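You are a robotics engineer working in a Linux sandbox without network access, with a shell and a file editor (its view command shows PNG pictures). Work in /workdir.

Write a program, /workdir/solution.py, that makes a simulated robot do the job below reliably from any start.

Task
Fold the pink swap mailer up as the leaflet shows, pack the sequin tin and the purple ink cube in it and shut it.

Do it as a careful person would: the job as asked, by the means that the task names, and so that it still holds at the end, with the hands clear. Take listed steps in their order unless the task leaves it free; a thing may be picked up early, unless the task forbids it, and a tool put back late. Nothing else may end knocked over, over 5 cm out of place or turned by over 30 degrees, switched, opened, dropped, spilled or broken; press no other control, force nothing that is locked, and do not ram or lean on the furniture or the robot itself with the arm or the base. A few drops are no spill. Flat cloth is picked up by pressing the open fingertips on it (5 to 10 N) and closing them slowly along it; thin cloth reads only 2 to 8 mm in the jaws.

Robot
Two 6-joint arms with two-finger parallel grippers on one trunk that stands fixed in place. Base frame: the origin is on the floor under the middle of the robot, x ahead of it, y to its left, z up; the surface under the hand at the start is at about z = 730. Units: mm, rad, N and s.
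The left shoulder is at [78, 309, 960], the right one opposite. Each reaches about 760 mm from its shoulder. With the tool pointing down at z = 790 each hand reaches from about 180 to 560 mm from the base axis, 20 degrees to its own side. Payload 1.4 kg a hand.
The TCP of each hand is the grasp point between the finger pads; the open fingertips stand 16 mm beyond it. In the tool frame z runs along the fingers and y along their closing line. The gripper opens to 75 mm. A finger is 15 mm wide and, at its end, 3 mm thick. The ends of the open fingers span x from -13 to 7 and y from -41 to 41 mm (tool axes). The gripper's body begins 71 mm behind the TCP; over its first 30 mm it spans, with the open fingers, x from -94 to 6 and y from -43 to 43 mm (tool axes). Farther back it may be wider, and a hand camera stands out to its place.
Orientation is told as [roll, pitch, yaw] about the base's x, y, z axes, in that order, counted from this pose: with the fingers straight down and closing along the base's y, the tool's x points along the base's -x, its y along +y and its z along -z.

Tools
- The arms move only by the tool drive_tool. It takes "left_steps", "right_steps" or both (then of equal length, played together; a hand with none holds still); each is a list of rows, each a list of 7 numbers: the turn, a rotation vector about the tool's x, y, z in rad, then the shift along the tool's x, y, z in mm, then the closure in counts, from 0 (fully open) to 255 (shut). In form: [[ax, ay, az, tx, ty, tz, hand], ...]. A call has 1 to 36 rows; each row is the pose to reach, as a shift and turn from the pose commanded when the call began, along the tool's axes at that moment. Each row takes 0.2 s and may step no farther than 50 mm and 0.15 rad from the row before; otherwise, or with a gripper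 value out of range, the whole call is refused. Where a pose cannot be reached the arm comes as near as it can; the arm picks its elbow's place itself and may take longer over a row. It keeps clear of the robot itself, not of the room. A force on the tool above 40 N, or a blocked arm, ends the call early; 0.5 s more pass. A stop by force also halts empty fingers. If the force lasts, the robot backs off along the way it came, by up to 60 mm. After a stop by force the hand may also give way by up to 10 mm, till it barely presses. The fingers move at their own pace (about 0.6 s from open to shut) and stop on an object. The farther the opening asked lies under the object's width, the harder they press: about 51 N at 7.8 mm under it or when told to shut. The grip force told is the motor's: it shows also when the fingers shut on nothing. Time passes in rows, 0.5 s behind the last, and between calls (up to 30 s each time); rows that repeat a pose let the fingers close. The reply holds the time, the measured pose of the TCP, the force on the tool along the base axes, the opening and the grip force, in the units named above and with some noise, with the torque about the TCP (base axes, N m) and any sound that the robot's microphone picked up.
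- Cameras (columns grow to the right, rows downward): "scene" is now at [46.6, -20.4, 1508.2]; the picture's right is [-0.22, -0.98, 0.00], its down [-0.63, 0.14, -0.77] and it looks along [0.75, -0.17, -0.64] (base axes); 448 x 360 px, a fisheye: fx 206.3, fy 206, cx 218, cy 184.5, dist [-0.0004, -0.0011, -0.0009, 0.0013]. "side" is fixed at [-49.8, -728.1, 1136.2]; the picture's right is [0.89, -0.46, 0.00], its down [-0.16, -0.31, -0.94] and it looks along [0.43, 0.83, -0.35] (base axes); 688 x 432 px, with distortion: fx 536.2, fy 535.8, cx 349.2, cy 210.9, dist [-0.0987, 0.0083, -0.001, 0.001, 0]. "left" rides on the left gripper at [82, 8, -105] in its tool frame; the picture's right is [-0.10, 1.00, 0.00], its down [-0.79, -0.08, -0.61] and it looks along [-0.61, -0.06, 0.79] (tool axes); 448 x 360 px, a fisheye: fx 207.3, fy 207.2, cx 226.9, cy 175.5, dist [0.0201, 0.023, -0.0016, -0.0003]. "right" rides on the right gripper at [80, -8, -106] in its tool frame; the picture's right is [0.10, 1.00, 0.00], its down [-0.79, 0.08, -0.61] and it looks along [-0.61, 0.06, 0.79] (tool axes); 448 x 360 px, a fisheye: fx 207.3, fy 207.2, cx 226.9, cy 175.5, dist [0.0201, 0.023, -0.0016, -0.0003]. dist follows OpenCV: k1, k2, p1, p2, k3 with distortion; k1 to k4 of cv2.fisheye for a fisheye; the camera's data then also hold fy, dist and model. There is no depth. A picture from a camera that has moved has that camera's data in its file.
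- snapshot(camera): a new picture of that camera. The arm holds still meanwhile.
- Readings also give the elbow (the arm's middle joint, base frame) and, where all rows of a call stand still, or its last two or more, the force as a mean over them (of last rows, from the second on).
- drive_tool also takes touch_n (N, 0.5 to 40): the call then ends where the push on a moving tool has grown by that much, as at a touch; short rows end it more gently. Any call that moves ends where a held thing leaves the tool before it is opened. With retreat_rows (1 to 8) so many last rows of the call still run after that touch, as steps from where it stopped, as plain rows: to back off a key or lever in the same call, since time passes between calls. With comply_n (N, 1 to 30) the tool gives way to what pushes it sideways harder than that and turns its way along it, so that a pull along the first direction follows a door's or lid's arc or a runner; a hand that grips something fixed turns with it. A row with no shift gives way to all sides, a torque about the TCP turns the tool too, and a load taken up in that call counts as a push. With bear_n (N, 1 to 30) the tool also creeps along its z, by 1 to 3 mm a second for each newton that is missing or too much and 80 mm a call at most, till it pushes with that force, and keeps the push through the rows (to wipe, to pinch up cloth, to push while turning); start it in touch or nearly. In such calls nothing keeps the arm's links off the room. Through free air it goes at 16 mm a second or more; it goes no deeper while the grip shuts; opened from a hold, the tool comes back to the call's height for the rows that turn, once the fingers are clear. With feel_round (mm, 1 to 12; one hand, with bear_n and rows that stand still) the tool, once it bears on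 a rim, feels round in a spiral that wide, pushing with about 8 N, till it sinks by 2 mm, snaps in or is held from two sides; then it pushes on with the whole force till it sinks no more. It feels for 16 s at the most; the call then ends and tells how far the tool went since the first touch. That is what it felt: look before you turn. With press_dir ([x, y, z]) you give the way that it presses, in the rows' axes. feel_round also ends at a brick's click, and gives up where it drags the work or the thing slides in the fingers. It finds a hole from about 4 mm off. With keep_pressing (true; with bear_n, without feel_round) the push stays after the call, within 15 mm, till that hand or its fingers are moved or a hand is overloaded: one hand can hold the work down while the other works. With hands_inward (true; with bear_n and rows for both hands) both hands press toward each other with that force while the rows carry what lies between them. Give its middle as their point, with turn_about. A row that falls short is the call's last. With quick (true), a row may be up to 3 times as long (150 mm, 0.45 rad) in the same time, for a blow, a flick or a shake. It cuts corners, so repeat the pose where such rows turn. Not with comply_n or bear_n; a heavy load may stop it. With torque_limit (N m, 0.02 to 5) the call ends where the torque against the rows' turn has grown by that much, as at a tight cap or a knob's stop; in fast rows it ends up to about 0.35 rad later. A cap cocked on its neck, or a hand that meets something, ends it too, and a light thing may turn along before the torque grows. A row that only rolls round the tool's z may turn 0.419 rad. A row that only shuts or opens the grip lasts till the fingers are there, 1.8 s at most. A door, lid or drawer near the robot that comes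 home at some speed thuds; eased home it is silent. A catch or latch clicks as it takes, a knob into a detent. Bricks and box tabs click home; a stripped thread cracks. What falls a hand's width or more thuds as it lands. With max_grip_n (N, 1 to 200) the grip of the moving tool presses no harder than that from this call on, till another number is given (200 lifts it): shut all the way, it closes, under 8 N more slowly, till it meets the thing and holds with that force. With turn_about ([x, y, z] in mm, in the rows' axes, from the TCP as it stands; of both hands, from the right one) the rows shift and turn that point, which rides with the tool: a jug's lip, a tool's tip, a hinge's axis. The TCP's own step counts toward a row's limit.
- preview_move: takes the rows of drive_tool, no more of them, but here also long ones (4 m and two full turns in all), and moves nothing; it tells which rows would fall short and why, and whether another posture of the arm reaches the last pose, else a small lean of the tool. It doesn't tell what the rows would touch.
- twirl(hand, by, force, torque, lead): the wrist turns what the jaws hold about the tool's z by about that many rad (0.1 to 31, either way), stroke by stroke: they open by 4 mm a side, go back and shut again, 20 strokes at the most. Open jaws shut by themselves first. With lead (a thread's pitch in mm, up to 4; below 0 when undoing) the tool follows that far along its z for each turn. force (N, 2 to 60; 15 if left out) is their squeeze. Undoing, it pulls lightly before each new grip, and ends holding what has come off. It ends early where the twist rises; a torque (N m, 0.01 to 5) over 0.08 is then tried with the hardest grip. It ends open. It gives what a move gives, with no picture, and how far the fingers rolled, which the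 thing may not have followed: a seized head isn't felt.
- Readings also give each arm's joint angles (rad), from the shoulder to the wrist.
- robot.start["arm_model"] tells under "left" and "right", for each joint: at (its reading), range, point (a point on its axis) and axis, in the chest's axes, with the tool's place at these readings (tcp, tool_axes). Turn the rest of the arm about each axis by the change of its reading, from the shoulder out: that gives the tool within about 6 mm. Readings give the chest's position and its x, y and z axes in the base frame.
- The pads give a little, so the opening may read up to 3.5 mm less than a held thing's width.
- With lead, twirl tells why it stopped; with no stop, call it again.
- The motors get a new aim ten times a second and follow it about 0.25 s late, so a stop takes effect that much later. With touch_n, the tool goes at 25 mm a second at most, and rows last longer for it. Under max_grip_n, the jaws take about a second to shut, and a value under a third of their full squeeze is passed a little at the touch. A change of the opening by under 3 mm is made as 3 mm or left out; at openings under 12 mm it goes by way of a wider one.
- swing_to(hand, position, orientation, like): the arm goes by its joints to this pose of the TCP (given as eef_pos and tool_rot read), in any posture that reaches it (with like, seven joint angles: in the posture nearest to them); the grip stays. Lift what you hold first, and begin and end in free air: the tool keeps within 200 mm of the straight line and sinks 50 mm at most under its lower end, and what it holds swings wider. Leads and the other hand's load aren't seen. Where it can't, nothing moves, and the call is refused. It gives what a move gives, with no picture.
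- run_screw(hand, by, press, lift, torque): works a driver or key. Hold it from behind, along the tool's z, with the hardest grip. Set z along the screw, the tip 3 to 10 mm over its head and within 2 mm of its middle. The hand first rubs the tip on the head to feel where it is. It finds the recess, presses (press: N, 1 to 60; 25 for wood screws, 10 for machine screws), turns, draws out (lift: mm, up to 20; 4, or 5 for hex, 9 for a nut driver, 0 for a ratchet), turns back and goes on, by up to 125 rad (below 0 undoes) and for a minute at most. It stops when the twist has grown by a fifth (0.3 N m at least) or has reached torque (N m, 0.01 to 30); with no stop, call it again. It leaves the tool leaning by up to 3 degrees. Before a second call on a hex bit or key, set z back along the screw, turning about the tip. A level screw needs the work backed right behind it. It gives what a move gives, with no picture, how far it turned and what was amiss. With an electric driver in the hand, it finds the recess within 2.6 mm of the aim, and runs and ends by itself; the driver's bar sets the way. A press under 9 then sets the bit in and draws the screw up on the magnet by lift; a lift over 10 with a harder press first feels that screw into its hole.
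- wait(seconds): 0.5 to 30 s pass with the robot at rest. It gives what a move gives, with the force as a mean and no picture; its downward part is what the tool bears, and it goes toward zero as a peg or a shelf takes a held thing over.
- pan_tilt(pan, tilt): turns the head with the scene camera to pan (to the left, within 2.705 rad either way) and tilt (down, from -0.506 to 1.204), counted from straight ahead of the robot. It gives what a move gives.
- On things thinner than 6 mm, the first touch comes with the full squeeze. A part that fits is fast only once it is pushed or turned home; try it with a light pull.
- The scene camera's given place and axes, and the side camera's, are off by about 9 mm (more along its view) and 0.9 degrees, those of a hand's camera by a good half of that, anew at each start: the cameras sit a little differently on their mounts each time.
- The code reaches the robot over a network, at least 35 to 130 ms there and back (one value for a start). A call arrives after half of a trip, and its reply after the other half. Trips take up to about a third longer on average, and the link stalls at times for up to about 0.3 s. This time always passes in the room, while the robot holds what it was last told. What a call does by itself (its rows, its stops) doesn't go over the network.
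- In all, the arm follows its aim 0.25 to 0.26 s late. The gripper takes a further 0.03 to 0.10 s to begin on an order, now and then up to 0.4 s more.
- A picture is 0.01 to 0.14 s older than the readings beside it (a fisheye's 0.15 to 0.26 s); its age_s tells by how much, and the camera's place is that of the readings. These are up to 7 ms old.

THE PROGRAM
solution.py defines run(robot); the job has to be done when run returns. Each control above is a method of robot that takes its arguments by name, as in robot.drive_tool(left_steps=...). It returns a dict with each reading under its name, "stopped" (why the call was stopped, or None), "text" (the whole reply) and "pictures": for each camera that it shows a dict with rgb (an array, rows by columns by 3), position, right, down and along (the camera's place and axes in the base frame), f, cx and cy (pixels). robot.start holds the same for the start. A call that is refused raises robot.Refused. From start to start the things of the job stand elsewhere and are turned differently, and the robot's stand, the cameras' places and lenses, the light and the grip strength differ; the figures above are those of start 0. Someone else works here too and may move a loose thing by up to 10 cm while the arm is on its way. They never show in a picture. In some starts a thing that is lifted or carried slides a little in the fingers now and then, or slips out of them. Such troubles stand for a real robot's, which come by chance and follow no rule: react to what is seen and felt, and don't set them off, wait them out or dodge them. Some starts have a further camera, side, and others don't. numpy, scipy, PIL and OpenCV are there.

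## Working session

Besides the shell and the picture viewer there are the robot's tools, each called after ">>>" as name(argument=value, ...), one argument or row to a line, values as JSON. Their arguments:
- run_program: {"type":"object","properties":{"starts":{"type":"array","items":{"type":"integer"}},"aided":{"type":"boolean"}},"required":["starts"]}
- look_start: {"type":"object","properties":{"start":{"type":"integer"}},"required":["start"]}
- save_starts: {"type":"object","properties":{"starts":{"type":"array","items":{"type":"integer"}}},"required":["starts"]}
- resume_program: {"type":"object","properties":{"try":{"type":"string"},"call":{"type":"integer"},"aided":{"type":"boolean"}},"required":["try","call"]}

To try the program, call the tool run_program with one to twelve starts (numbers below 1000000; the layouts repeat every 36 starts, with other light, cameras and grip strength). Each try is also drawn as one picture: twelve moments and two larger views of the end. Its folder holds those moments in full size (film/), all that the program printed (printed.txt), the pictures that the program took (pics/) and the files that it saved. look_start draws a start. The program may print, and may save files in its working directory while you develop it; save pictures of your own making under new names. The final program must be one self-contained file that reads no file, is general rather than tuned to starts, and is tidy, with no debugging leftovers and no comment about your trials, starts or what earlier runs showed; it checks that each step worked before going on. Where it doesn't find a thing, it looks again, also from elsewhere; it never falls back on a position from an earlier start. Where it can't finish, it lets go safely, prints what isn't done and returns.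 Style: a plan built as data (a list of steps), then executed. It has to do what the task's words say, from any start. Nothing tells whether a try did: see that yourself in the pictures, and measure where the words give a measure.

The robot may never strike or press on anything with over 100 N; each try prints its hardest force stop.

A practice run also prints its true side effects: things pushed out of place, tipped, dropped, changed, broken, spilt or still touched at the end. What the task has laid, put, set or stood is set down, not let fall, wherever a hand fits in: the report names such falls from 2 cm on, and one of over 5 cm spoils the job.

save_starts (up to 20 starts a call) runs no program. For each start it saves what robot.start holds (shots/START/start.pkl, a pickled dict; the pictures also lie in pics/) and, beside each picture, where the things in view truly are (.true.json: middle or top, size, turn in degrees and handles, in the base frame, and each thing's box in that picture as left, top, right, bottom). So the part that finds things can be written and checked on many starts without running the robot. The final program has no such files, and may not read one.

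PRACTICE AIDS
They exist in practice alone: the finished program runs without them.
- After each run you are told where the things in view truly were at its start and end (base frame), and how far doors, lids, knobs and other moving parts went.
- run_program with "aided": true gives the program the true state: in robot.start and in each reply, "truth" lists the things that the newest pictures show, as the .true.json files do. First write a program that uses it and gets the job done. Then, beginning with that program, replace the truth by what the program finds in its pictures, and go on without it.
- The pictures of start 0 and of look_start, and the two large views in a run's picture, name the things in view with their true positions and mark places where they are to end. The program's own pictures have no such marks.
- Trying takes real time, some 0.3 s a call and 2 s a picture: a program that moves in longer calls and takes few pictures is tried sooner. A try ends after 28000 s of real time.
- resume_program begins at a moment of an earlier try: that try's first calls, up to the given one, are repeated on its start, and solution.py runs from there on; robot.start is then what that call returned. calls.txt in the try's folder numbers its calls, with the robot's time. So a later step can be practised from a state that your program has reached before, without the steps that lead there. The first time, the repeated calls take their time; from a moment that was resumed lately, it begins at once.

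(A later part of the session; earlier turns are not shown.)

```bash
cd /workdir && cat src/45_things.py src/50_belief.py src/60_motion.py
```

```text
class Thing:
    """Something to pack. It is told by the pattern that its top makes in one tint."""
    FINE = 4  # pixels of the pattern to a cell of the map

    def __init__(self, name, width, height, tint, contrast, pattern, square):
        self.name, self.width, self.height, self.square = name, width, height, square
        self.tint, self.contrast, self.patterns = tint, contrast, {}
        steps = np.arange(-21, 22) * CELL / self.FINE
        for yaw in np.arange(15) * (6 if square else 12):
            x, y = np.tensordot(turn(Z, -yaw)[:2, :2], np.meshgrid(steps, steps, indexing="ij"), 1)
            shape = cv2.GaussianBlur(np.float32(pattern(abs(x), abs(y))), (0, 0), 1.5)
            self.patterns[yaw] = (shape - shape.mean()) / shape.std() / shape.size

    def sightings(self, view, cells):
        """The likeliest places among those cells of the map: likeness (up to 1) and (x, y, yaw)."""
        ground = cv2.resize(GROUND + self.height * Z, None, fx=self.FINE, fy=self.FINE)
        pixels, size = view.project(ground), self.patterns[0].shape
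        known, tint = sample(view.known, pixels), sample(view.logs @ self.tint, pixels)
        share = cv2.blur(known, size)
        tint = known * tint + (1 - known) * cv2.blur(known * tint, size) / (share + 1e-3)
        tint = cv2.GaussianBlur(tint, (0, 0), 1.3)
        spread = np.sqrt(abs(cv2.blur(tint ** 2, size) - cv2.blur(tint, size) ** 2) + self.contrast ** 2)
        scores = np.array([cv2.filter2D(tint, -1, pattern) for pattern in self.patterns.values()])
        score = scores.max(0) / spread * (share > .6) * np.kron(cells, np.ones((self.FINE, self.FINE)))
        for _ in range(3):
            i, j = np.unravel_index(score.argmax(), score.shape)
            yield score[i, j], np.array([*ground[i, j, :2], list(self.patterns)[scores[:, i, j].argmax()]])
            score *= norm(ground - ground[i, j]) > self.width


TIN = Thing("sequin tin", 48, 18, TEAL, .012, lambda x, y: (np.hypot(x, y) < 22.5) - 1.8 * (x < 16) * (y < 6), False)
CUBE = Thing("ink cube", 33, 15, PURPLE, .12, lambda x, y: np.maximum(x, y) < 17, True)


# ---------------------------------------------------------------- the running estimate

PLACE, TILT, ANGLES = slice(0, 3), slice(3, 6), slice(6, 22)
ERRORS = {"left": slice(22, 78), "right": slice(78, 134), "scene": slice(134, 140)}
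SLOT = {name: ANGLES.start + k for k, name in enumerate(CREASES)}
SHAKE = np.array([.0008] * 3 + [.8] * 3)  # of a camera, from one picture to the next


class Belief:
    """A Kalman filter over the mailer's place (x, y, yaw), lift and tilt, its creases, and the robot's errors."""

    def __init__(self):
        spread = np.r_[np.ones(ANGLES.stop), error_spread(), error_spread(), [.016] * 3, [10] * 3]
        self.x, self.P = np.zeros(len(spread)), np.diag(spread ** 2)
        self.mount = {}
        self.settled = dict.fromkeys(CREASES, 0.)  # creases that lie flat or are locked

    def __getitem__(self, crease):
        return self.x[SLOT[crease]]

    @property
    def box(self):
        return on_table(*self.x[PLACE])

    def spread(self, crease):
        return np.sqrt(self.P[SLOT[crease], SLOT[crease]])

    def error(self, hand):
        return self.x[ERRORS[hand]].reshape(NO_ERROR.shape)

    def panels(self, x=None):
        x = self.x if x is None else x
        lift, *tilt = x[TILT]
        return CARD.frames(on_table(*x[PLACE]) @ pose(lift * Z, spin(np.radians([*tilt, 0]))), x[ANGLES])

    def point(self, panel, flat):
        return apply(self.panels()[CARD.names.index(panel)], flat)

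    def doubt(self, slots, spread, value=None):
        """Forgets what was known about these numbers, but for a value and its spread."""
        slots = np.atleast_1d(np.arange(len(self.x))[slots])
        self.P[slots], self.P[:, slots] = 0, 0
        self.P[slots, slots] = np.square(spread)
        if value is not None:
            self.x[slots] = value

    def expect(self, spread=8, **angles):
        for crease, value in angles.items():
            self.settled.pop(crease, None)
            self.doubt(SLOT[crease], spread, value)

    def loosen(self, by):
        """The free creases may have turned by up to that much. Returns their ranges."""
        free = {crease: self[crease] for crease in CREASES if by and crease not in self.settled}
        self.expect(by / 3, **free)
        return {crease: (angle - by, angle + by) for crease, angle in free.items()}

    def allow(self, shift, held):
        """The mailer may have moved by about this many mm since the last look."""
        self.P[PLACE, PLACE] += np.diag(np.square([shift, shift, shift / 2]))
        self.P[ANGLES, ANGLES] += np.eye(len(CREASES)) * min(shift, 4) ** 2
        self.doubt(TILT, [3, 3, 2] if held else [.3, .15, .15], 0)
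        for crease, value in self.settled.items():
            self.doubt(SLOT[crease], 2 if held or value else .5, value)

    def aim(self, view):
        """Sets the view's camera pose. Returns its pivot and how it turns and shifts with the errors."""
        if view.name == "scene":
            error = self.x[ERRORS["scene"]]
            view.T = pose(view.told[:3, 3] + error[3:], spin(error[:3]) @ view.told[:3, :3])
            return view.T[:3, 3], np.eye(6)
        frames = arm_frames(view.name, view.q, self.error(view.name))
        view.T = frames[-1] @ self.mount[view.name]
        return frames[-1][:3, 3], error_jacobian(frames, view.q)

    def likeness(self, views, x=None):
        x = self.x if x is None else x
        frames = self.panels(x)
        return sum(view.likeness(frames, x[ANGLES]) for view in views)

    def scan(self, views, slot, values):
        """Tries the values for one number and keeps the one that fits the pictures best."""
        scores = []
        for value in values:
            x = self.x.copy()
            x[slot] = value
            scores.append(self.likeness(views, x) - .03 * abs(value - self.x[slot]))
        self.x[slot] = values[int(np.argmax(scores))]

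    def measure(self, view, shake, reach):
        """The edges' offsets in one picture, how they change with the state and the shake, and the share found."""
        pivot, by_error = self.aim(view)
        view.T = pose(pivot + shake[3:], spin(shake[:3])) @ pose(-pivot) @ view.T
        frames = self.panels()
        edges = view.edges(frames, self.x[ANGLES], view.silhouette(frames))
        if len(edges.pixel) < 5:
            return None
        slope = view.slopes(edges.point, edges.normal)
        axes = np.einsum("kab,kb->ka", frames[:, :3, :3], CARD.axes)
        hinges = np.einsum("kab,kb->ka", frames[:, :3, :3], CARD.hinges) + frames[:, :3, 3]
        moment = np.cross(edges.point[:, None] - hinges, slope[:, None]) * np.pi / 180
        by_shake = -np.c_[np.cross(edges.point - pivot, slope), slope]
        J = np.zeros((len(slope), len(self.x)))
        J[:, PLACE] = np.c_[slope[:, :2], moment[:, 0, 2]]
        J[:, TILT] = np.c_[slope[:, 2], moment[:, 0] @ frames[0, :3, :2]]
        J[:, ANGLES] = ((moment * axes).sum(2) * CARD.moves_with[edges.panel])[:, 1:]
        J[:, ERRORS[view.name]] = by_shake @ by_error
        reach = np.clip(2.5 * np.sqrt(((J @ self.P) * J).sum(1)) + 2, 2.5, reach)
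        offset, plain = view.seek(edges, reach)
        weight = np.where(plain > .25, plain, 0) * np.where(edges.outer, 1, np.minimum(3 / reach, 1) ** 2)
        weight /= 1.5 + (slope ** 2).sum(1)
        return J, by_shake, offset, weight, reach, ((plain > .25) & (abs(offset) < 1.5))[edges.outer]

    def fit(self, views, prior, reaches=(30, 24, 18, 12, 8, 5, 3, 2.5)):
        """Pulls the estimate onto the card's edges. Returns the share of its outline found, and the new covariance."""
        size = len(self.x)
        knowledge = np.diag(np.r_[np.zeros(size), np.tile(SHAKE ** -2, len(views))])
        knowledge[:size, :size] = np.linalg.inv(self.P)
        change, normal, found = np.r_[self.x - prior, np.zeros(6 * len(views))], knowledge, []
        for reach in reaches:
            rows = []
            for k, view in enumerate(views):
                own = slice(size + 6 * k, size + 6 * k + 6)
                seen = self.measure(view, change[own], reach)
                if seen:
                    J = np.zeros((len(seen[0]), len(change)))
                    J[:, :size], J[:, own] = seen[:2]
                    rows.append((J, *seen[2:]))
            if not rows:
                break
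            J, offset, weight, reach, found = (np.concatenate(column) for column in zip(*rows))
            step = np.zeros(len(change))
            for slack in (1, 3, 5):
                trust = weight / (1 + ((offset - J @ step) / np.maximum(reach / slack, .7)) ** 2)
                normal = knowledge + J.T @ (trust[:, None] * J)
                step = np.linalg.solve(normal, J.T @ (trust * offset) - knowledge @ change)
            change += step
            self.x = prior + change[:size]
        for view in views:
            self.aim(view)
        return np.sum(found) / max(len(found), 30), np.linalg.inv(normal)[:size, :size]

    def search(self, view, turned):
        """Finds the mailer anywhere in a picture of the head camera, in its believed shape and turned by so much at most."""
        self.aim(view)
        ground = view.project(GROUND)
        seen, best = np.pad(sample(view.pink * view.known, ground), 60), None
        x, (row, column) = self.x.copy(), cell((400, 0))
        for yaw in wrap(self.x[2] + np.arange(-turned, turned, 5)):
            x[PLACE] = *GROUND[row, column, :2], yaw
            shape = np.float32(sample(view.silhouette(self.panels(x)), ground[row - 60:row + 61, column - 60:column + 61])) / 255
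            pattern = shape - .6 * cv2.GaussianBlur(shape, (0, 0), 5)
            _, score, _, (j, i) = cv2.minMaxLoc(cv2.matchTemplate(seen, pattern, cv2.TM_CCORR))
            best = max(best or (score,), (score, *GROUND[i, j, :2], yaw))
        self.doubt(PLACE, [12, 12, 5], best[1:])

    def update(self, views, unsure):
        """Takes in pictures. unsure gives, for some creases, the range in which they have to be sought."""
        prior = self.x.copy()
        share, P = self.fit(views, prior)
        for crease, (low, high) in unsure.items():
            self.scan(views, SLOT[crease], np.r_[self[crease], np.arange(low, high + 1, 3.)])
            prior[SLOT[crease]] = self[crease]
            share, P = self.fit(views, prior, (12, 8, 5, 3, 2.5))
        return share, P


# ---------------------------------------------------------------- moving

# A pose of the fingers, the point on them that works, the force that it is to give, and the opening.
Way = namedtuple("Way", "T tip force gap", defaults=(TIP, np.zeros(3), None))
# The same for one row of a call, by joint angles.
Row = namedtuple("Row", "q tip force gap")


def leaning(toward, lean, roll=0):
    """Tool axes with the fingers leaning from straight down toward a compass direction."""
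    return turn(Z, toward) @ turn(Y, -lean) @ turn(Z, roll) @ np.diag([-1., 1, -1])


def sideways(lean):
    """Tool axes with the jaws closing in the y-z plane and the fingers leaning toward +y."""
    return leaning(90, lean, -90)


def jaws(closing, pointing):
    """Tool axes from the line along which the jaws close and the way that the fingers point."""
    z = unit(np.asarray(pointing, float))
    y = unit(closing - z * (z @ closing))
    return np.column_stack([np.cross(y, z), y, z])


def outward(hand, point):
    """The compass direction from the shoulder to the point."""
    return heading(point[:2] - SHOULDER[hand][:2])


class Stance:
    """Makes ways in a frame. They are written for the frame's right half; sign -1 mirrors them."""

    def __init__(self, frame, sign=1):
        self.frame, self.sign = frame, sign

    def __call__(self, point, axes, tip=TIP, force=(0, 0, 0), gap=None):
        mirror, flip = np.array([self.sign, 1, 1]), np.array([1, self.sign, 1])
        axes, tip = mirror[:, None] * axes * flip, flip * tip
        return Way(self.frame @ pose(mirror * point - axes @ tip, axes), tip, self.frame[:3, :3] @ (mirror * force), gap)


over_table = Stance(on_table(0, 0))


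def shifted(way, by):
    return way._replace(T=pose(by) @ way.T)


def drawn_back(way, by):
    return shifted(way, -by * way.T[:3, 2])


class Arms:
    """Moves the true fingertips: it allows for the arms' errors, and bends their soft joints for a wanted force."""

    def __init__(self, robot, belief):
        self.robot, self.belief, self.reply = robot, belief, robot.start
        self.rows = {hand: Row(None, TIP, None, self.opening(hand)) for hand in HANDS}
        self.sent, self.clicks, self.still = {}, 0, False
        for hand in HANDS:
            self.start_afresh(hand)

    def start_afresh(self, hand):
        self.sent[hand] = self.reading(hand)
        self.rows[hand] = self.rows[hand]._replace(q=self.joints(hand), force=np.zeros(3))

    def reading(self, hand):
        axes = Rotation.from_euler("xyz", self.reply[hand + "_tool_rot"]).as_matrix() @ leaning(0, 0)
        return pose(self.reply[hand + "_eef_pos"], axes)

    def opening(self, hand):
        return self.reply[hand + "_finger_gap"]

    def joints(self, hand):
        return joints_for(hand, self.reading(hand))[0]

    def frames(self, hand, q=None):
        return arm_frames(hand, self.joints(hand) if q is None else q, self.belief.error(hand))

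    def aim(self, hand, **changes):
        """The way that the hand was last sent to."""
        q, *rest = self.rows[hand]
        return Way(self.frames(hand, q)[-1], *rest)._replace(**changes)

    def lag(self, hand):
        """From where the working point is to where it was sent."""
        way = self.aim(hand)
        return apply(way.T, way.tip) - apply(self.frames(hand)[-1], way.tip)

    def solve(self, hand, T):
        q, room = joints_for(hand, T)
        for _ in range(4):
            q, room = joints_for(hand, T @ inv(self.frames(hand, q)[-1]) @ arm_frames(hand, q)[-1])
        return q, room

    def reaches(self, hand, ways, spare=.05):
        for way in ways:
            q, room = self.solve(hand, way.T)
            if room < spare or gap_to_pedestal(arm_balls(arm_frames(hand, q))) < 25:
                return False
        return True

    def command(self, hand, row):
        frames = arm_frames(hand, row.q)
        q = row.q + levers(frames, apply(frames[-1], row.tip)) @ row.force / STIFFNESS
        return arm_frames(hand, np.clip(q, LIMITS[:, 0] + .01, LIMITS[:, 1] - .01))

    def drive(self, rows, hold=0, **options):
        rows = {hand: line + line[-1:] * hold for hand, line in rows.items()}
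        frames = {hand: [self.command(hand, row) for row in rows.get(hand, [self.rows[hand]])] for hand in HANDS}
        left, right = np.broadcast_arrays(*([arm_balls(F) for F in frames[hand]] for hand in HANDS))
        room = [min(gap_between(a, b), gap_to_pedestal(a), gap_to_pedestal(b)) for a, b in zip(left, right)]
        if min(room) < min(5, room[0] - 1):
            raise Trouble("an arm would come too near the robot itself")
        for first in range(0, len(left), 36):
            steps = {}
            for hand, line in rows.items():
                part = list(zip(frames[hand], line))[first:first + 36]
                moves = [(inv(self.sent[hand]) @ F[-1], row.gap) for F, row in part]
                steps[hand + "_steps"] = [[*rotvec(D[:3, :3]), *D[:3, 3], int(round(np.clip(255 - 3.4 * gap, 0, 255)))]
                                          for D, gap in moves]
            self.reply, self.still = self.robot.drive_tool(**steps, **options), False
            self.clicks += "click" in str(self.reply.get("heard"))
            last = min(first + 36, len(left)) - 1
            for hand, line in rows.items():
                self.sent[hand], self.rows[hand] = frames[hand][last][-1], line[last]
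            halted = [hand for hand in HANDS
                      if self.reply["stopped"] or any(key.startswith(hand + " hand out of reach") for key in self.reply)]
            for hand in halted:
                self.start_afresh(hand)
            if halted:
                raise Trouble(self.reply["stopped"] or f"the {halted[0]} hand fell short")

    def move(self, paths, speed=120, hold=0, **options):
        """Takes hands along straight lines through their ways, in step with each other."""
        last, rows = {hand: self.aim(hand) for hand in paths}, {hand: [] for hand in paths}
        for k in range(max(map(len, paths.values()))):
            goal = {hand: ways[min(k, len(ways) - 1)] for hand, ways in paths.items()}
            count = 1 + int(max(max(5 * norm(b.T[:3, 3] - a.T[:3, 3]) / speed, norm(b.force - a.force) / 2.5,
                                    norm(rotvec(a.T[:3, :3].T @ b.T[:3, :3])) / .12)
                                for a, b in zip(last.values(), goal.values())))
            for hand, b in goal.items():
                a = last[hand]
                last[hand] = b = b._replace(gap=a.gap if b.gap is None else b.gap)
                for t in np.arange(1, count + 1) / count:
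                    q, room = self.solve(hand, blend(a.T, b.T, t))
                    if room < -.03:
                        raise Trouble(f"the {hand} hand cannot reach there")
                    rows[hand].append(Row(q, b.tip, a.force + t * (b.force - a.force), a.gap + t * (b.gap - a.gap)))
        self.drive(rows, hold, **options)

    def swing(self, hand, legs):
        """Takes a free hand by its joints along legs: from a posture, to a posture, with an opening."""
        rows = [self.rows[hand]._replace(tip=TIP, force=np.zeros(3))]
        for start, end, gap in legs:
            if abs(gap - rows[-1].gap) > 3:
                rows += [rows[-1]] * 2 * (len(rows) > 1) + [rows[-1]._replace(gap=gap)]
            samples = [arm_frames(hand, q)[-1] for q in np.linspace(start, end, 9)]
            steps = [inv(A) @ B for A, B in zip(samples, samples[1:])]
            count = int(.99 + 8 * max(max(norm(D[:3, 3]) / 36, norm(rotvec(D[:3, :3])) / .135) for D in steps))
            rows += [rows[-1]._replace(q=q) for q in np.linspace(start, end, count + 1)[1:]]
        self.drive({hand: rows})

    def grip(self, hand, gap, force=200):
        self.drive({hand: [self.rows[hand]._replace(gap=gap)]}, hold=3, max_grip_n=force)
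        return self.opening(hand)

    def wait(self, seconds):
        self.reply, self.still = self.robot.wait(seconds=seconds), True

    def settle(self, hand, most=2):
        """Against springy card: changes the push, by a few N at most, till the working point is where it was sent."""
        for _ in range(2):
            row, lag = self.rows[hand], self.lag(hand)
            if norm(lag) < 2:
                break
            frames = arm_frames(hand, row.q)
            J = levers(frames, apply(frames[-1], row.tip))
            more = .85 * np.linalg.solve(J.T @ (J / STIFFNESS[:, None]), lag)
            self.drive({hand: [row._replace(force=row.force + more * min(1, most / norm(more)))]}, hold=1)
```

```bash
cd /workdir && cat src/70_job.py src/80_setup.py src/82_things.py
```

```text
# ---------------------------------------------------------------- looking and getting about

CAMERAS = ("left", "right", "scene")


def other(hand):
    return HANDS[hand == "left"]


def rest(hand):
    return over_table((300, -400 * SIDE[hand], 190), leaning(0, 5), gap=75)


class Job:
    """What the steps share: the arms, the estimate, and a map of the table."""

    def __init__(self, robot):
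        self.robot, self.belief = robot, Belief()
        self.arms = Arms(robot, self.belief)
        self.found, self.attempt = False, 0
        self.inland = np.zeros(GROUND.shape[:2])  # distance to where the free table ends
        self.headroom = np.full(GROUND.shape[:2], 1e3)  # distance to what stands at its back
        self.bench = self.station = None  # the mailer's place (x, y, yaw) while it is flat, and afterwards
        self.things = {}  # where they were last seen
        self.load = None  # the hand and the thing that it carries
        self.holders = set()  # the hands that grip the mailer

    def stance(self, side="right"):
        return Stance(self.belief.box, SIDE[side])

    def view(self, camera):
        if not self.arms.still:
            self.arms.wait(.8)
        data = self.robot.snapshot(camera=camera)["pictures"][camera]
        view = View(camera, data, self.arms.joints(camera) if camera in HANDS else None)
        if camera in HANDS and camera not in self.belief.mount:
            self.belief.mount[camera] = inv(self.arms.reading(camera)) @ view.told
        self.belief.aim(view)
        for hand in HANDS:
            view.hide_arm(self.arms.frames(hand), self.arms.opening(hand), hand == camera)
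        return view

    def look(self, cameras=CAMERAS, shift=6, sweep=0, **unsure):
        """Takes pictures and finds the mailer in them, first near its believed place and then anywhere.

        It may have moved by about shift, its free creases by up to sweep, and the named creases within their ranges.
        """
        belief = self.belief
        for crease, (low, high) in unsure.items():
            belief.expect((high - low) / 5, **{crease: (low + high) / 2})
        belief.allow(shift, bool(self.holders))
        views = [self.view(camera) for camera in cameras]
        before = belief.x.copy(), belief.P.copy()
        share, P = belief.update(views, {**belief.loosen(sweep), **unsure}) if self.found else (0, None)
        if share < .75:
            views += [] if "scene" in cameras else [self.view("scene")]
            fits = [(belief.likeness(views), share, belief.x, P)] * self.found
            belief.x = before[0].copy()
            for _ in range(1 + self.found):
                belief.x[ANGLES.stop:] = before[0][ANGLES.stop:]
                belief.search(next(view for view in views if view.name == "scene"), 70 if self.found else 180)
                share, P = belief.update(views, belief.loosen(60))
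                fits.append((belief.likeness(views), share, belief.x.copy(), P))
            _, share, belief.x, P = max(fits, key=lambda fit: fit[0])
        if share < .6:
            belief.x, belief.P = before
            raise Trouble("the mailer is not seen well enough")
        belief.P, self.found = P, True
        for view in views:
            belief.aim(view)
        return views

    def survey(self, cameras):
        """Maps the free part of the table: what has the tint of the table round the blank."""
        green, covered = np.zeros((2, *GROUND.shape[:2]), bool)
        for view in self.look(cameras):
            pixels = view.project(GROUND)
            known, tint = sample(view.known, pixels) > .9, cv2.blur(sample(view.logs @ ROSY, pixels), (3, 3))
            off_card = distance_to(sample(view.silhouette(self.belief.panels()), pixels) > 0)
            around = known & (abs(off_card - 50) < 30) & (tint < .02)
            if around.sum() > 50:
                green[known], covered[known] = tint[known] < np.median(tint[around]) + .04, off_card[known] < 20
        _, parts, sizes, _ = cv2.connectedComponentsWithStats(np.uint8(green))
        if len(sizes) < 2:
            raise Trouble("the table is not seen")
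        hull = cv2.convexHull(cv2.findNonZero(np.uint8(parts == 1 + sizes[1:, cv2.CC_STAT_AREA].argmax())))
        free = distance_to(distance_to(green | covered) > 35) > 35
        free &= cv2.fillPoly(np.zeros(free.shape, np.uint8), [hull], 1) > 0
        self.inland = distance_to(~free)
        self.headroom = distance_to(~free & (GROUND[..., 0] > 540) & (abs(GROUND[..., 1]) < 280))

    def clearance(self, hand, q, gap, panels):
        """How far the hand and arm stay from everything known."""
        frames = self.arms.frames(hand, q)
        balls = arm_balls(frames)
        points = np.vstack([balls[BEHIND_PALM], apply(frames[-1], np.vstack(gripper_parts(round(gap))))])
        radii = np.pad(RADII[BEHIND_PALM], (0, len(points) - len(RADII[BEHIND_PALM])))
        height = points[:, 2] - TABLE
        apart = [height + 8, self.headroom[cell(points)] + .2 * height]
        apart += [np.maximum(norm(points[:, :2] - place[:2]) - 26, height - 14) for place in self.things.values()]
        if self.found:
            apart += list(CARD.distances(panels, points))
        read, beside = arm_balls(arm_frames(hand, q)), arm_balls(self.arms.command(other(hand), self.arms.rows[other(hand)]))
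        return min((apart - radii).min(), gap_to_pedestal(read), gap_between(read, beside),
                   gap_between(balls, arm_balls(self.arms.frames(other(hand)))))

    def travel(self, hand, way):
        """Takes a free hand to the way, round whatever is between."""
        arms, panels = self.arms, self.belief.panels()
        here = arms.aim(hand)
        gap = here.gap if way.gap is None else way.gap

        def stops(way):
            away = unit((way.T[:3, 3] - panels[0, :3, 3]) * (1, 1, 0))
            detours = [0 * Z, -55 * way.T[:3, 2], 50 * Z, 120 * Z, 80 * away + 25 * Z, 120 * away + 110 * Z,
                       -130 * SIDE[hand] * Y + 40 * Z, -110 * way.T[:3, 2]]
            solved = [arms.solve(hand, w.T) for w in [shifted(way, by) for by in detours] + [rest(hand)]]
            return [tuple(q) if room > 0 else None for q, room in solved]

        @lru_cache(None)
        def room(a, b, gap):
            count = 2 + int(abs(np.subtract(a, b)) @ SWAY / 30)
            return min(self.clearance(hand, q, gap, panels) for q in np.linspace(a, b, count))

        starts, ends = [tuple(arms.rows[hand].q)] + stops(here)[1:], stops(way)
        if ends[0] is None:
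            raise Trouble(f"the {hand} hand cannot reach there")
        routes = sorted(([(starts[0], a, here.gap), (a, b, max(gap, here.gap)), (b, ends[0], gap)]
                         for a in starts for b in ends if a and b),
                        key=lambda legs: sum(norm(np.subtract(a, b) * SWAY) for a, b, _ in legs))
        tight = {q: room(q, q, opening) - 1.5 for q, opening in ((starts[0], here.gap), (ends[0], gap))}
        for wanted, legs in itertools.product((20, 10, 3), routes):
            if all(room(a, b, gap) >= min(wanted, tight.get(a, wanted), tight.get(b, wanted)) for a, b, gap in legs):
                return arms.swing(hand, legs)
        raise Trouble(f"there is no free way for the {hand} hand")

    def press(self, hand, way, force):
        """Holds the card down with the shut fingertips."""
        self.travel(hand, shifted(way, 20 * Z)._replace(gap=0))
        self.arms.move({hand: [way, way._replace(force=-force * Z)]}, speed=60)

    def clamp(self, hand):
        """Shuts the jaws on the card that is between them."""
        self.holders.add(hand)
        if self.arms.grip(hand, 0) < .5:
            raise Trouble(f"the {hand} hand has missed the card")

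    def let_go(self, hand, by=45):
        """Takes the force off, opens the jaws if they hold the card, and draws the hand back."""
        arms = self.arms
        ways = [arms.aim(hand, force=np.zeros(3))]
        if hand in self.holders:
            arms.move({hand: ways})
            arms.grip(hand, arms.opening(hand) + 22)
            self.holders.remove(hand)
            ways = [arms.aim(hand)]
        exits = [drawn_back(ways[0], by), shifted(ways[0], by * Z), shifted(ways[0], by * (Z + X - SIDE[hand] * Y) / 2)]
        arms.move({hand: ways + [way for way in exits if arms.reaches(hand, [way], 0)][:1]})

    def release(self):
        for hand in sorted(self.holders):
            self.let_go(hand, 70)
        self.retire()

    def free_hands(self):
        """Sets down or lets go whatever the hands hold, and takes them clear."""
        if self.load:
            (hand, thing), self.load = self.load, None
            way = self.arms.aim(hand)
            if self.arms.grip(hand, 0, 15) > 10:
                self.arms.move({hand: [shifted(way, (TABLE + 21 - way.T[2, 3]) * Z)]}, speed=45)
            self.arms.grip(hand, thing.width + 8)
            del self.things[thing]
        for hand in sorted(HANDS, key=lambda hand: hand in self.holders):
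            self.let_go(hand, 60)
        self.retire()

    def retire(self, hands=HANDS):
        for hand in sorted(hands, key=lambda hand: SIDE[hand] * self.arms.reading(hand)[1, 3]):
            if norm(self.arms.aim(hand).T[:3, 3] - rest(hand).T[:3, 3]) > 20:
                self.travel(hand, rest(hand))


# ---------------------------------------------------------------- steps: getting ready

def find_mailer(job):
    job.robot.pan_tilt(pan=0, tilt=1.12)
    job.retire()
    job.survey(["scene"])


def viewpoints(job, hand, boldness, random):
    """Poses of many kinds from which the hand's camera sees the flat blank."""
    middle, panels = apply(job.belief.box, MIDDLE), job.belief.panels()
    for _ in range(400):
        place = (middle[:2] + (400, -60 * SIDE[hand])) / 2 + random.uniform(-1, 1, 2) * (100, 190)
        toward, lean, roll = random.uniform((-40, 0, -130), (70, 65, 50)) * boldness
        way = over_table((*place, random.uniform(70, 150)),
                         leaning(outward(hand, place) + SIDE[hand] * toward, lean, SIDE[hand] * roll), gap=75)
        q, room = job.arms.solve(hand, way.T)
        sight = unit(apply(inv(way.T @ job.belief.mount[hand]), middle))
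        if room > .15 and sight[2] > .8 and sight[1] < .05 and job.clearance(hand, q, 75, panels) > 50:
            yield way, q


def calibrate(job, hand, boldness):
    """Shows the blank to the hand's camera from the postures that the estimate is least sure of."""
    belief, random, mounts = job.belief, np.random.default_rng(len(boldness)), []

    def unsureness(choice):
        J = error_jacobian(job.arms.frames(hand, choice[1]), choice[1])[3:]
        return np.trace(J @ belief.P[ERRORS[hand], ERRORS[hand]] @ J.T)

    if hand not in belief.mount:
        job.view(hand)
    for bold in boldness:
        choices = list(itertools.islice(viewpoints(job, hand, bold, random), 12))
        if not choices:
            continue
        job.travel(hand, max(choices, key=unsureness)[0])
        view = job.look([hand], shift=.1)[0]
        mounts.append(camera_mount(view, inv(job.arms.reading(hand)) @ view.told, job.arms.opening(hand))[:3, 3])
        change = np.median(mounts, 0) - belief.mount[hand][:3, 3]
        belief.mount[hand][:3, 3] += change
        belief.error(hand)[6, 3:6] -= change
    job.retire([hand])


def choose_bench(job):
    """Picks the place for the folding: on the table, and with room for the blank to turn."""
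    def room(x):
        middle = cell((x, 30))
        return min(job.headroom[middle] - SWEEP, job.inland[middle] - 70, 25) - abs(x - 400) / 20

    job.retire()
    job.survey(CAMERAS)
    job.bench = np.array([max(range(378, 425, 2), key=room), -8, 3])
    job.station = np.array([max(job.bench[0], 408) + 12, 0, -90])


def drag(job, shift, degrees):
    """Slides the blank under both hands' fingertips, turning it about its middle."""
    box, arms, paths = job.belief.box, job.arms, {}
    middle = apply(box, MIDDLE)
    motions = [pose(middle + t * shift, turn(Z, t * degrees)) @ pose(-middle) for t in np.linspace(0, 1, 7)]
    spots = GROUND[distance_to(CARD.label_at(apply(inv(box), GROUND)) < 0) > 12][::3]

    def strokes(hand):
        best = middle - 110 * SIDE[hand] * turn(Z, -degrees / 2) @ Y
        for spot, lean in itertools.product(spots[np.argsort(norm(spots - best))[:150]], (20, 35)):
            track = np.array([apply(motion, spot) for motion in motions]) + (2.5 - TABLE) * Z
            ways = [over_table(point, leaning(outward(hand, point), lean), force=2.5 * ahead - 5 * Z, gap=0)
                    for point, ahead in zip(track, unit(np.gradient(track, axis=0)))]
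            if job.inland[cell(track)].min() > 20 and arms.reaches(hand, ways[::3], .2):
                yield ([ways[0]._replace(force=-push * Z) for push in (0, 5)] + ways
                       + [ways[-1]._replace(force=-push * Z) for push in (5, 0)])

    for hand in HANDS:
        paths[hand] = first(strokes(hand), f"the {hand} hand finds no spot to drag the blank by")
        paths[hand].append(shifted(paths[hand][-1], 60 * Z - 30 * SIDE[hand] * Y)._replace(gap=75))
        paths[hand].insert(-1, shifted(paths[hand][-2], 20 * Z))
    for hand in HANDS:
        job.travel(hand, shifted(paths[hand][0], 22 * Z))
    arms.move(paths, speed=70)


def lay_out(job):
    """Brings the blank to the bench, with its lid to the robot's left. It is turned only where it has room."""
    job.look(["scene"])
    for _ in range(12):
        shift = apply(on_table(*job.bench), MIDDLE) - apply(job.belief.box, MIDDLE)
        degrees = wrap(job.bench[2] - job.belief.x[2])
        if norm(shift) < 10 and abs(degrees) < 3.5:
            return
        degrees = np.clip(degrees, -45, 45) * (norm(shift) < 35)
        shift /= max(1, norm(shift) / 130)
        drag(job, 1.2 * shift, 1.3 * degrees)
        yaw = job.belief.x[2] + degrees
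        job.belief.x[PLACE] = *(apply(job.belief.box, MIDDLE) + shift - turn(Z, yaw) @ MIDDLE)[:2], wrap(yaw)
        job.look(HANDS, shift=12)
    raise Trouble("the blank does not come to its place")


# ---------------------------------------------------------------- steps: the tin and the cube

def holding(place, toward, height=12.5, lean=40, gap=None):
    """The way in which a thing is held. The lean keeps the gripper's body off the open lid."""
    return over_table((*place[:2], height), leaning(toward, lean), np.array([0, 0, 9]), gap=gap)


def grasps(job, thing, place):
    """The hands and compass directions with which the thing can be taken there, the easiest first."""
    for hand in sorted(HANDS, key=lambda hand: SIDE[hand] * place[1]):
        easiest, panels = outward(hand, place), job.belief.panels()
        for toward in sorted(place[2] + np.arange(0, 360, 90 if thing.square else 15), key=lambda a: abs(wrap(a - easiest))):
            ways = [holding(place, toward, height) for height in (12, 70)]
            if job.arms.reaches(hand, ways, .12):
                body = apply(ways[0].T, np.vstack(gripper_parts(75)))
                if job.headroom[cell(body)].min() > 5 and CARD.distances(panels, body[body[:, 2] > TABLE + 10]).min() > 4:
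                    yield hand, wrap(toward)


def whereabouts(job, thing):
    """Where the thing may be: first where it was last seen, then by new pictures from three places."""
    if thing in job.things:
        yield job.things[thing]
    job.retire()
    seen = [each for camera in CAMERAS for each in thing.sightings(job.view(camera), job.inland > 0)]
    yield from [place for score, place in sorted(seen, key=lambda each: -each[0])[:4] if score > .45]


def find(job, thing):
    """Goes to the thing till the hand's own camera shows it under the fingers."""
    for place in whereabouts(job, thing):
        for _ in range(4):
            hand, toward = next(grasps(job, thing, place), (None, None))
            if hand is None:
                break
            steep = holding(place, toward, 60, 14, gap=75)
            job.travel(hand, steep if job.arms.reaches(hand, [steep], .3) else holding(place, toward, 70, gap=75))
            score, seen = next(thing.sightings(job.view(hand), norm(GROUND[..., :2] - place[:2]) < 130))
            if score < .55:
                break
            job.things[thing] = seen
            if norm(seen[:2] - place[:2]) < 15:
                return seen
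            place = seen
    raise Trouble(f"the {thing.name} is not found within reach")


def take(job, thing, hand, toward):
    way = holding(job.things[thing], toward, gap=75)
    job.travel(hand, shifted(way, 30 * Z))
    job.arms.move({hand: [way]}, speed=60, hold=2)
    if not thing.height < job.arms.grip(hand, 0, 15) < thing.width + 6:
        job.arms.grip(hand, 75)
        raise Trouble(f"the {thing.name} is not in the jaws")
    job.load = hand, thing


def set_down(job, ways):
    """Carries the load through the ways and stands it at the last."""
    hand, thing = job.load
    job.arms.move({hand: ways[:-1]})
    job.arms.move({hand: [ways[-1], ways[-1]._replace(force=-2 * Z), ways[-1]]}, speed=45, hold=1)
    job.arms.grip(hand, thing.width + 8)
    job.load, job.things[thing] = None, np.r_[apply(ways[-1].T, ways[-1].tip)[:2], heading(ways[-1].T[:3, 2])]


def put_aside(job, thing):
    """Stands the thing clear of where the blank and the hands will pass, if it is not there already."""
    place = find(job, thing)
    track = np.linspace(apply(job.belief.box, MIDDLE), apply(on_table(*job.bench), MIDDLE), 12)
    clear = np.minimum(norm(GROUND[:, :, None] - track).min(2) - SWEEP - 40,
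                       280 * (norm((GROUND[..., :2] - (job.bench[0] + 15, 10)) / (250, 305)) - 1))
    if clear[cell(place)] < 0:
        hand, toward = first(grasps(job, thing, place), f"the {thing.name} cannot be taken")
        merit = np.minimum.reduce([clear, job.inland - 50, job.headroom - 70]).clip(max=15)
        merit -= norm(GROUND[..., :2] - place[:2]) / 15
        spots = GROUND.reshape(-1, 3)[np.argsort(-merit, axis=None)[:1500:5]]
        spot, there = first(((spot, there) for spot in spots for by, there in grasps(job, thing, (*spot[:2], toward))
                             if by == hand), f"there is no free place for the {thing.name}")
        take(job, thing, hand, toward)
        set_down(job, [holding(place, toward, 27), holding(spot, there, 27), holding(spot, there)])
        job.let_go(hand)
    job.retire()
```

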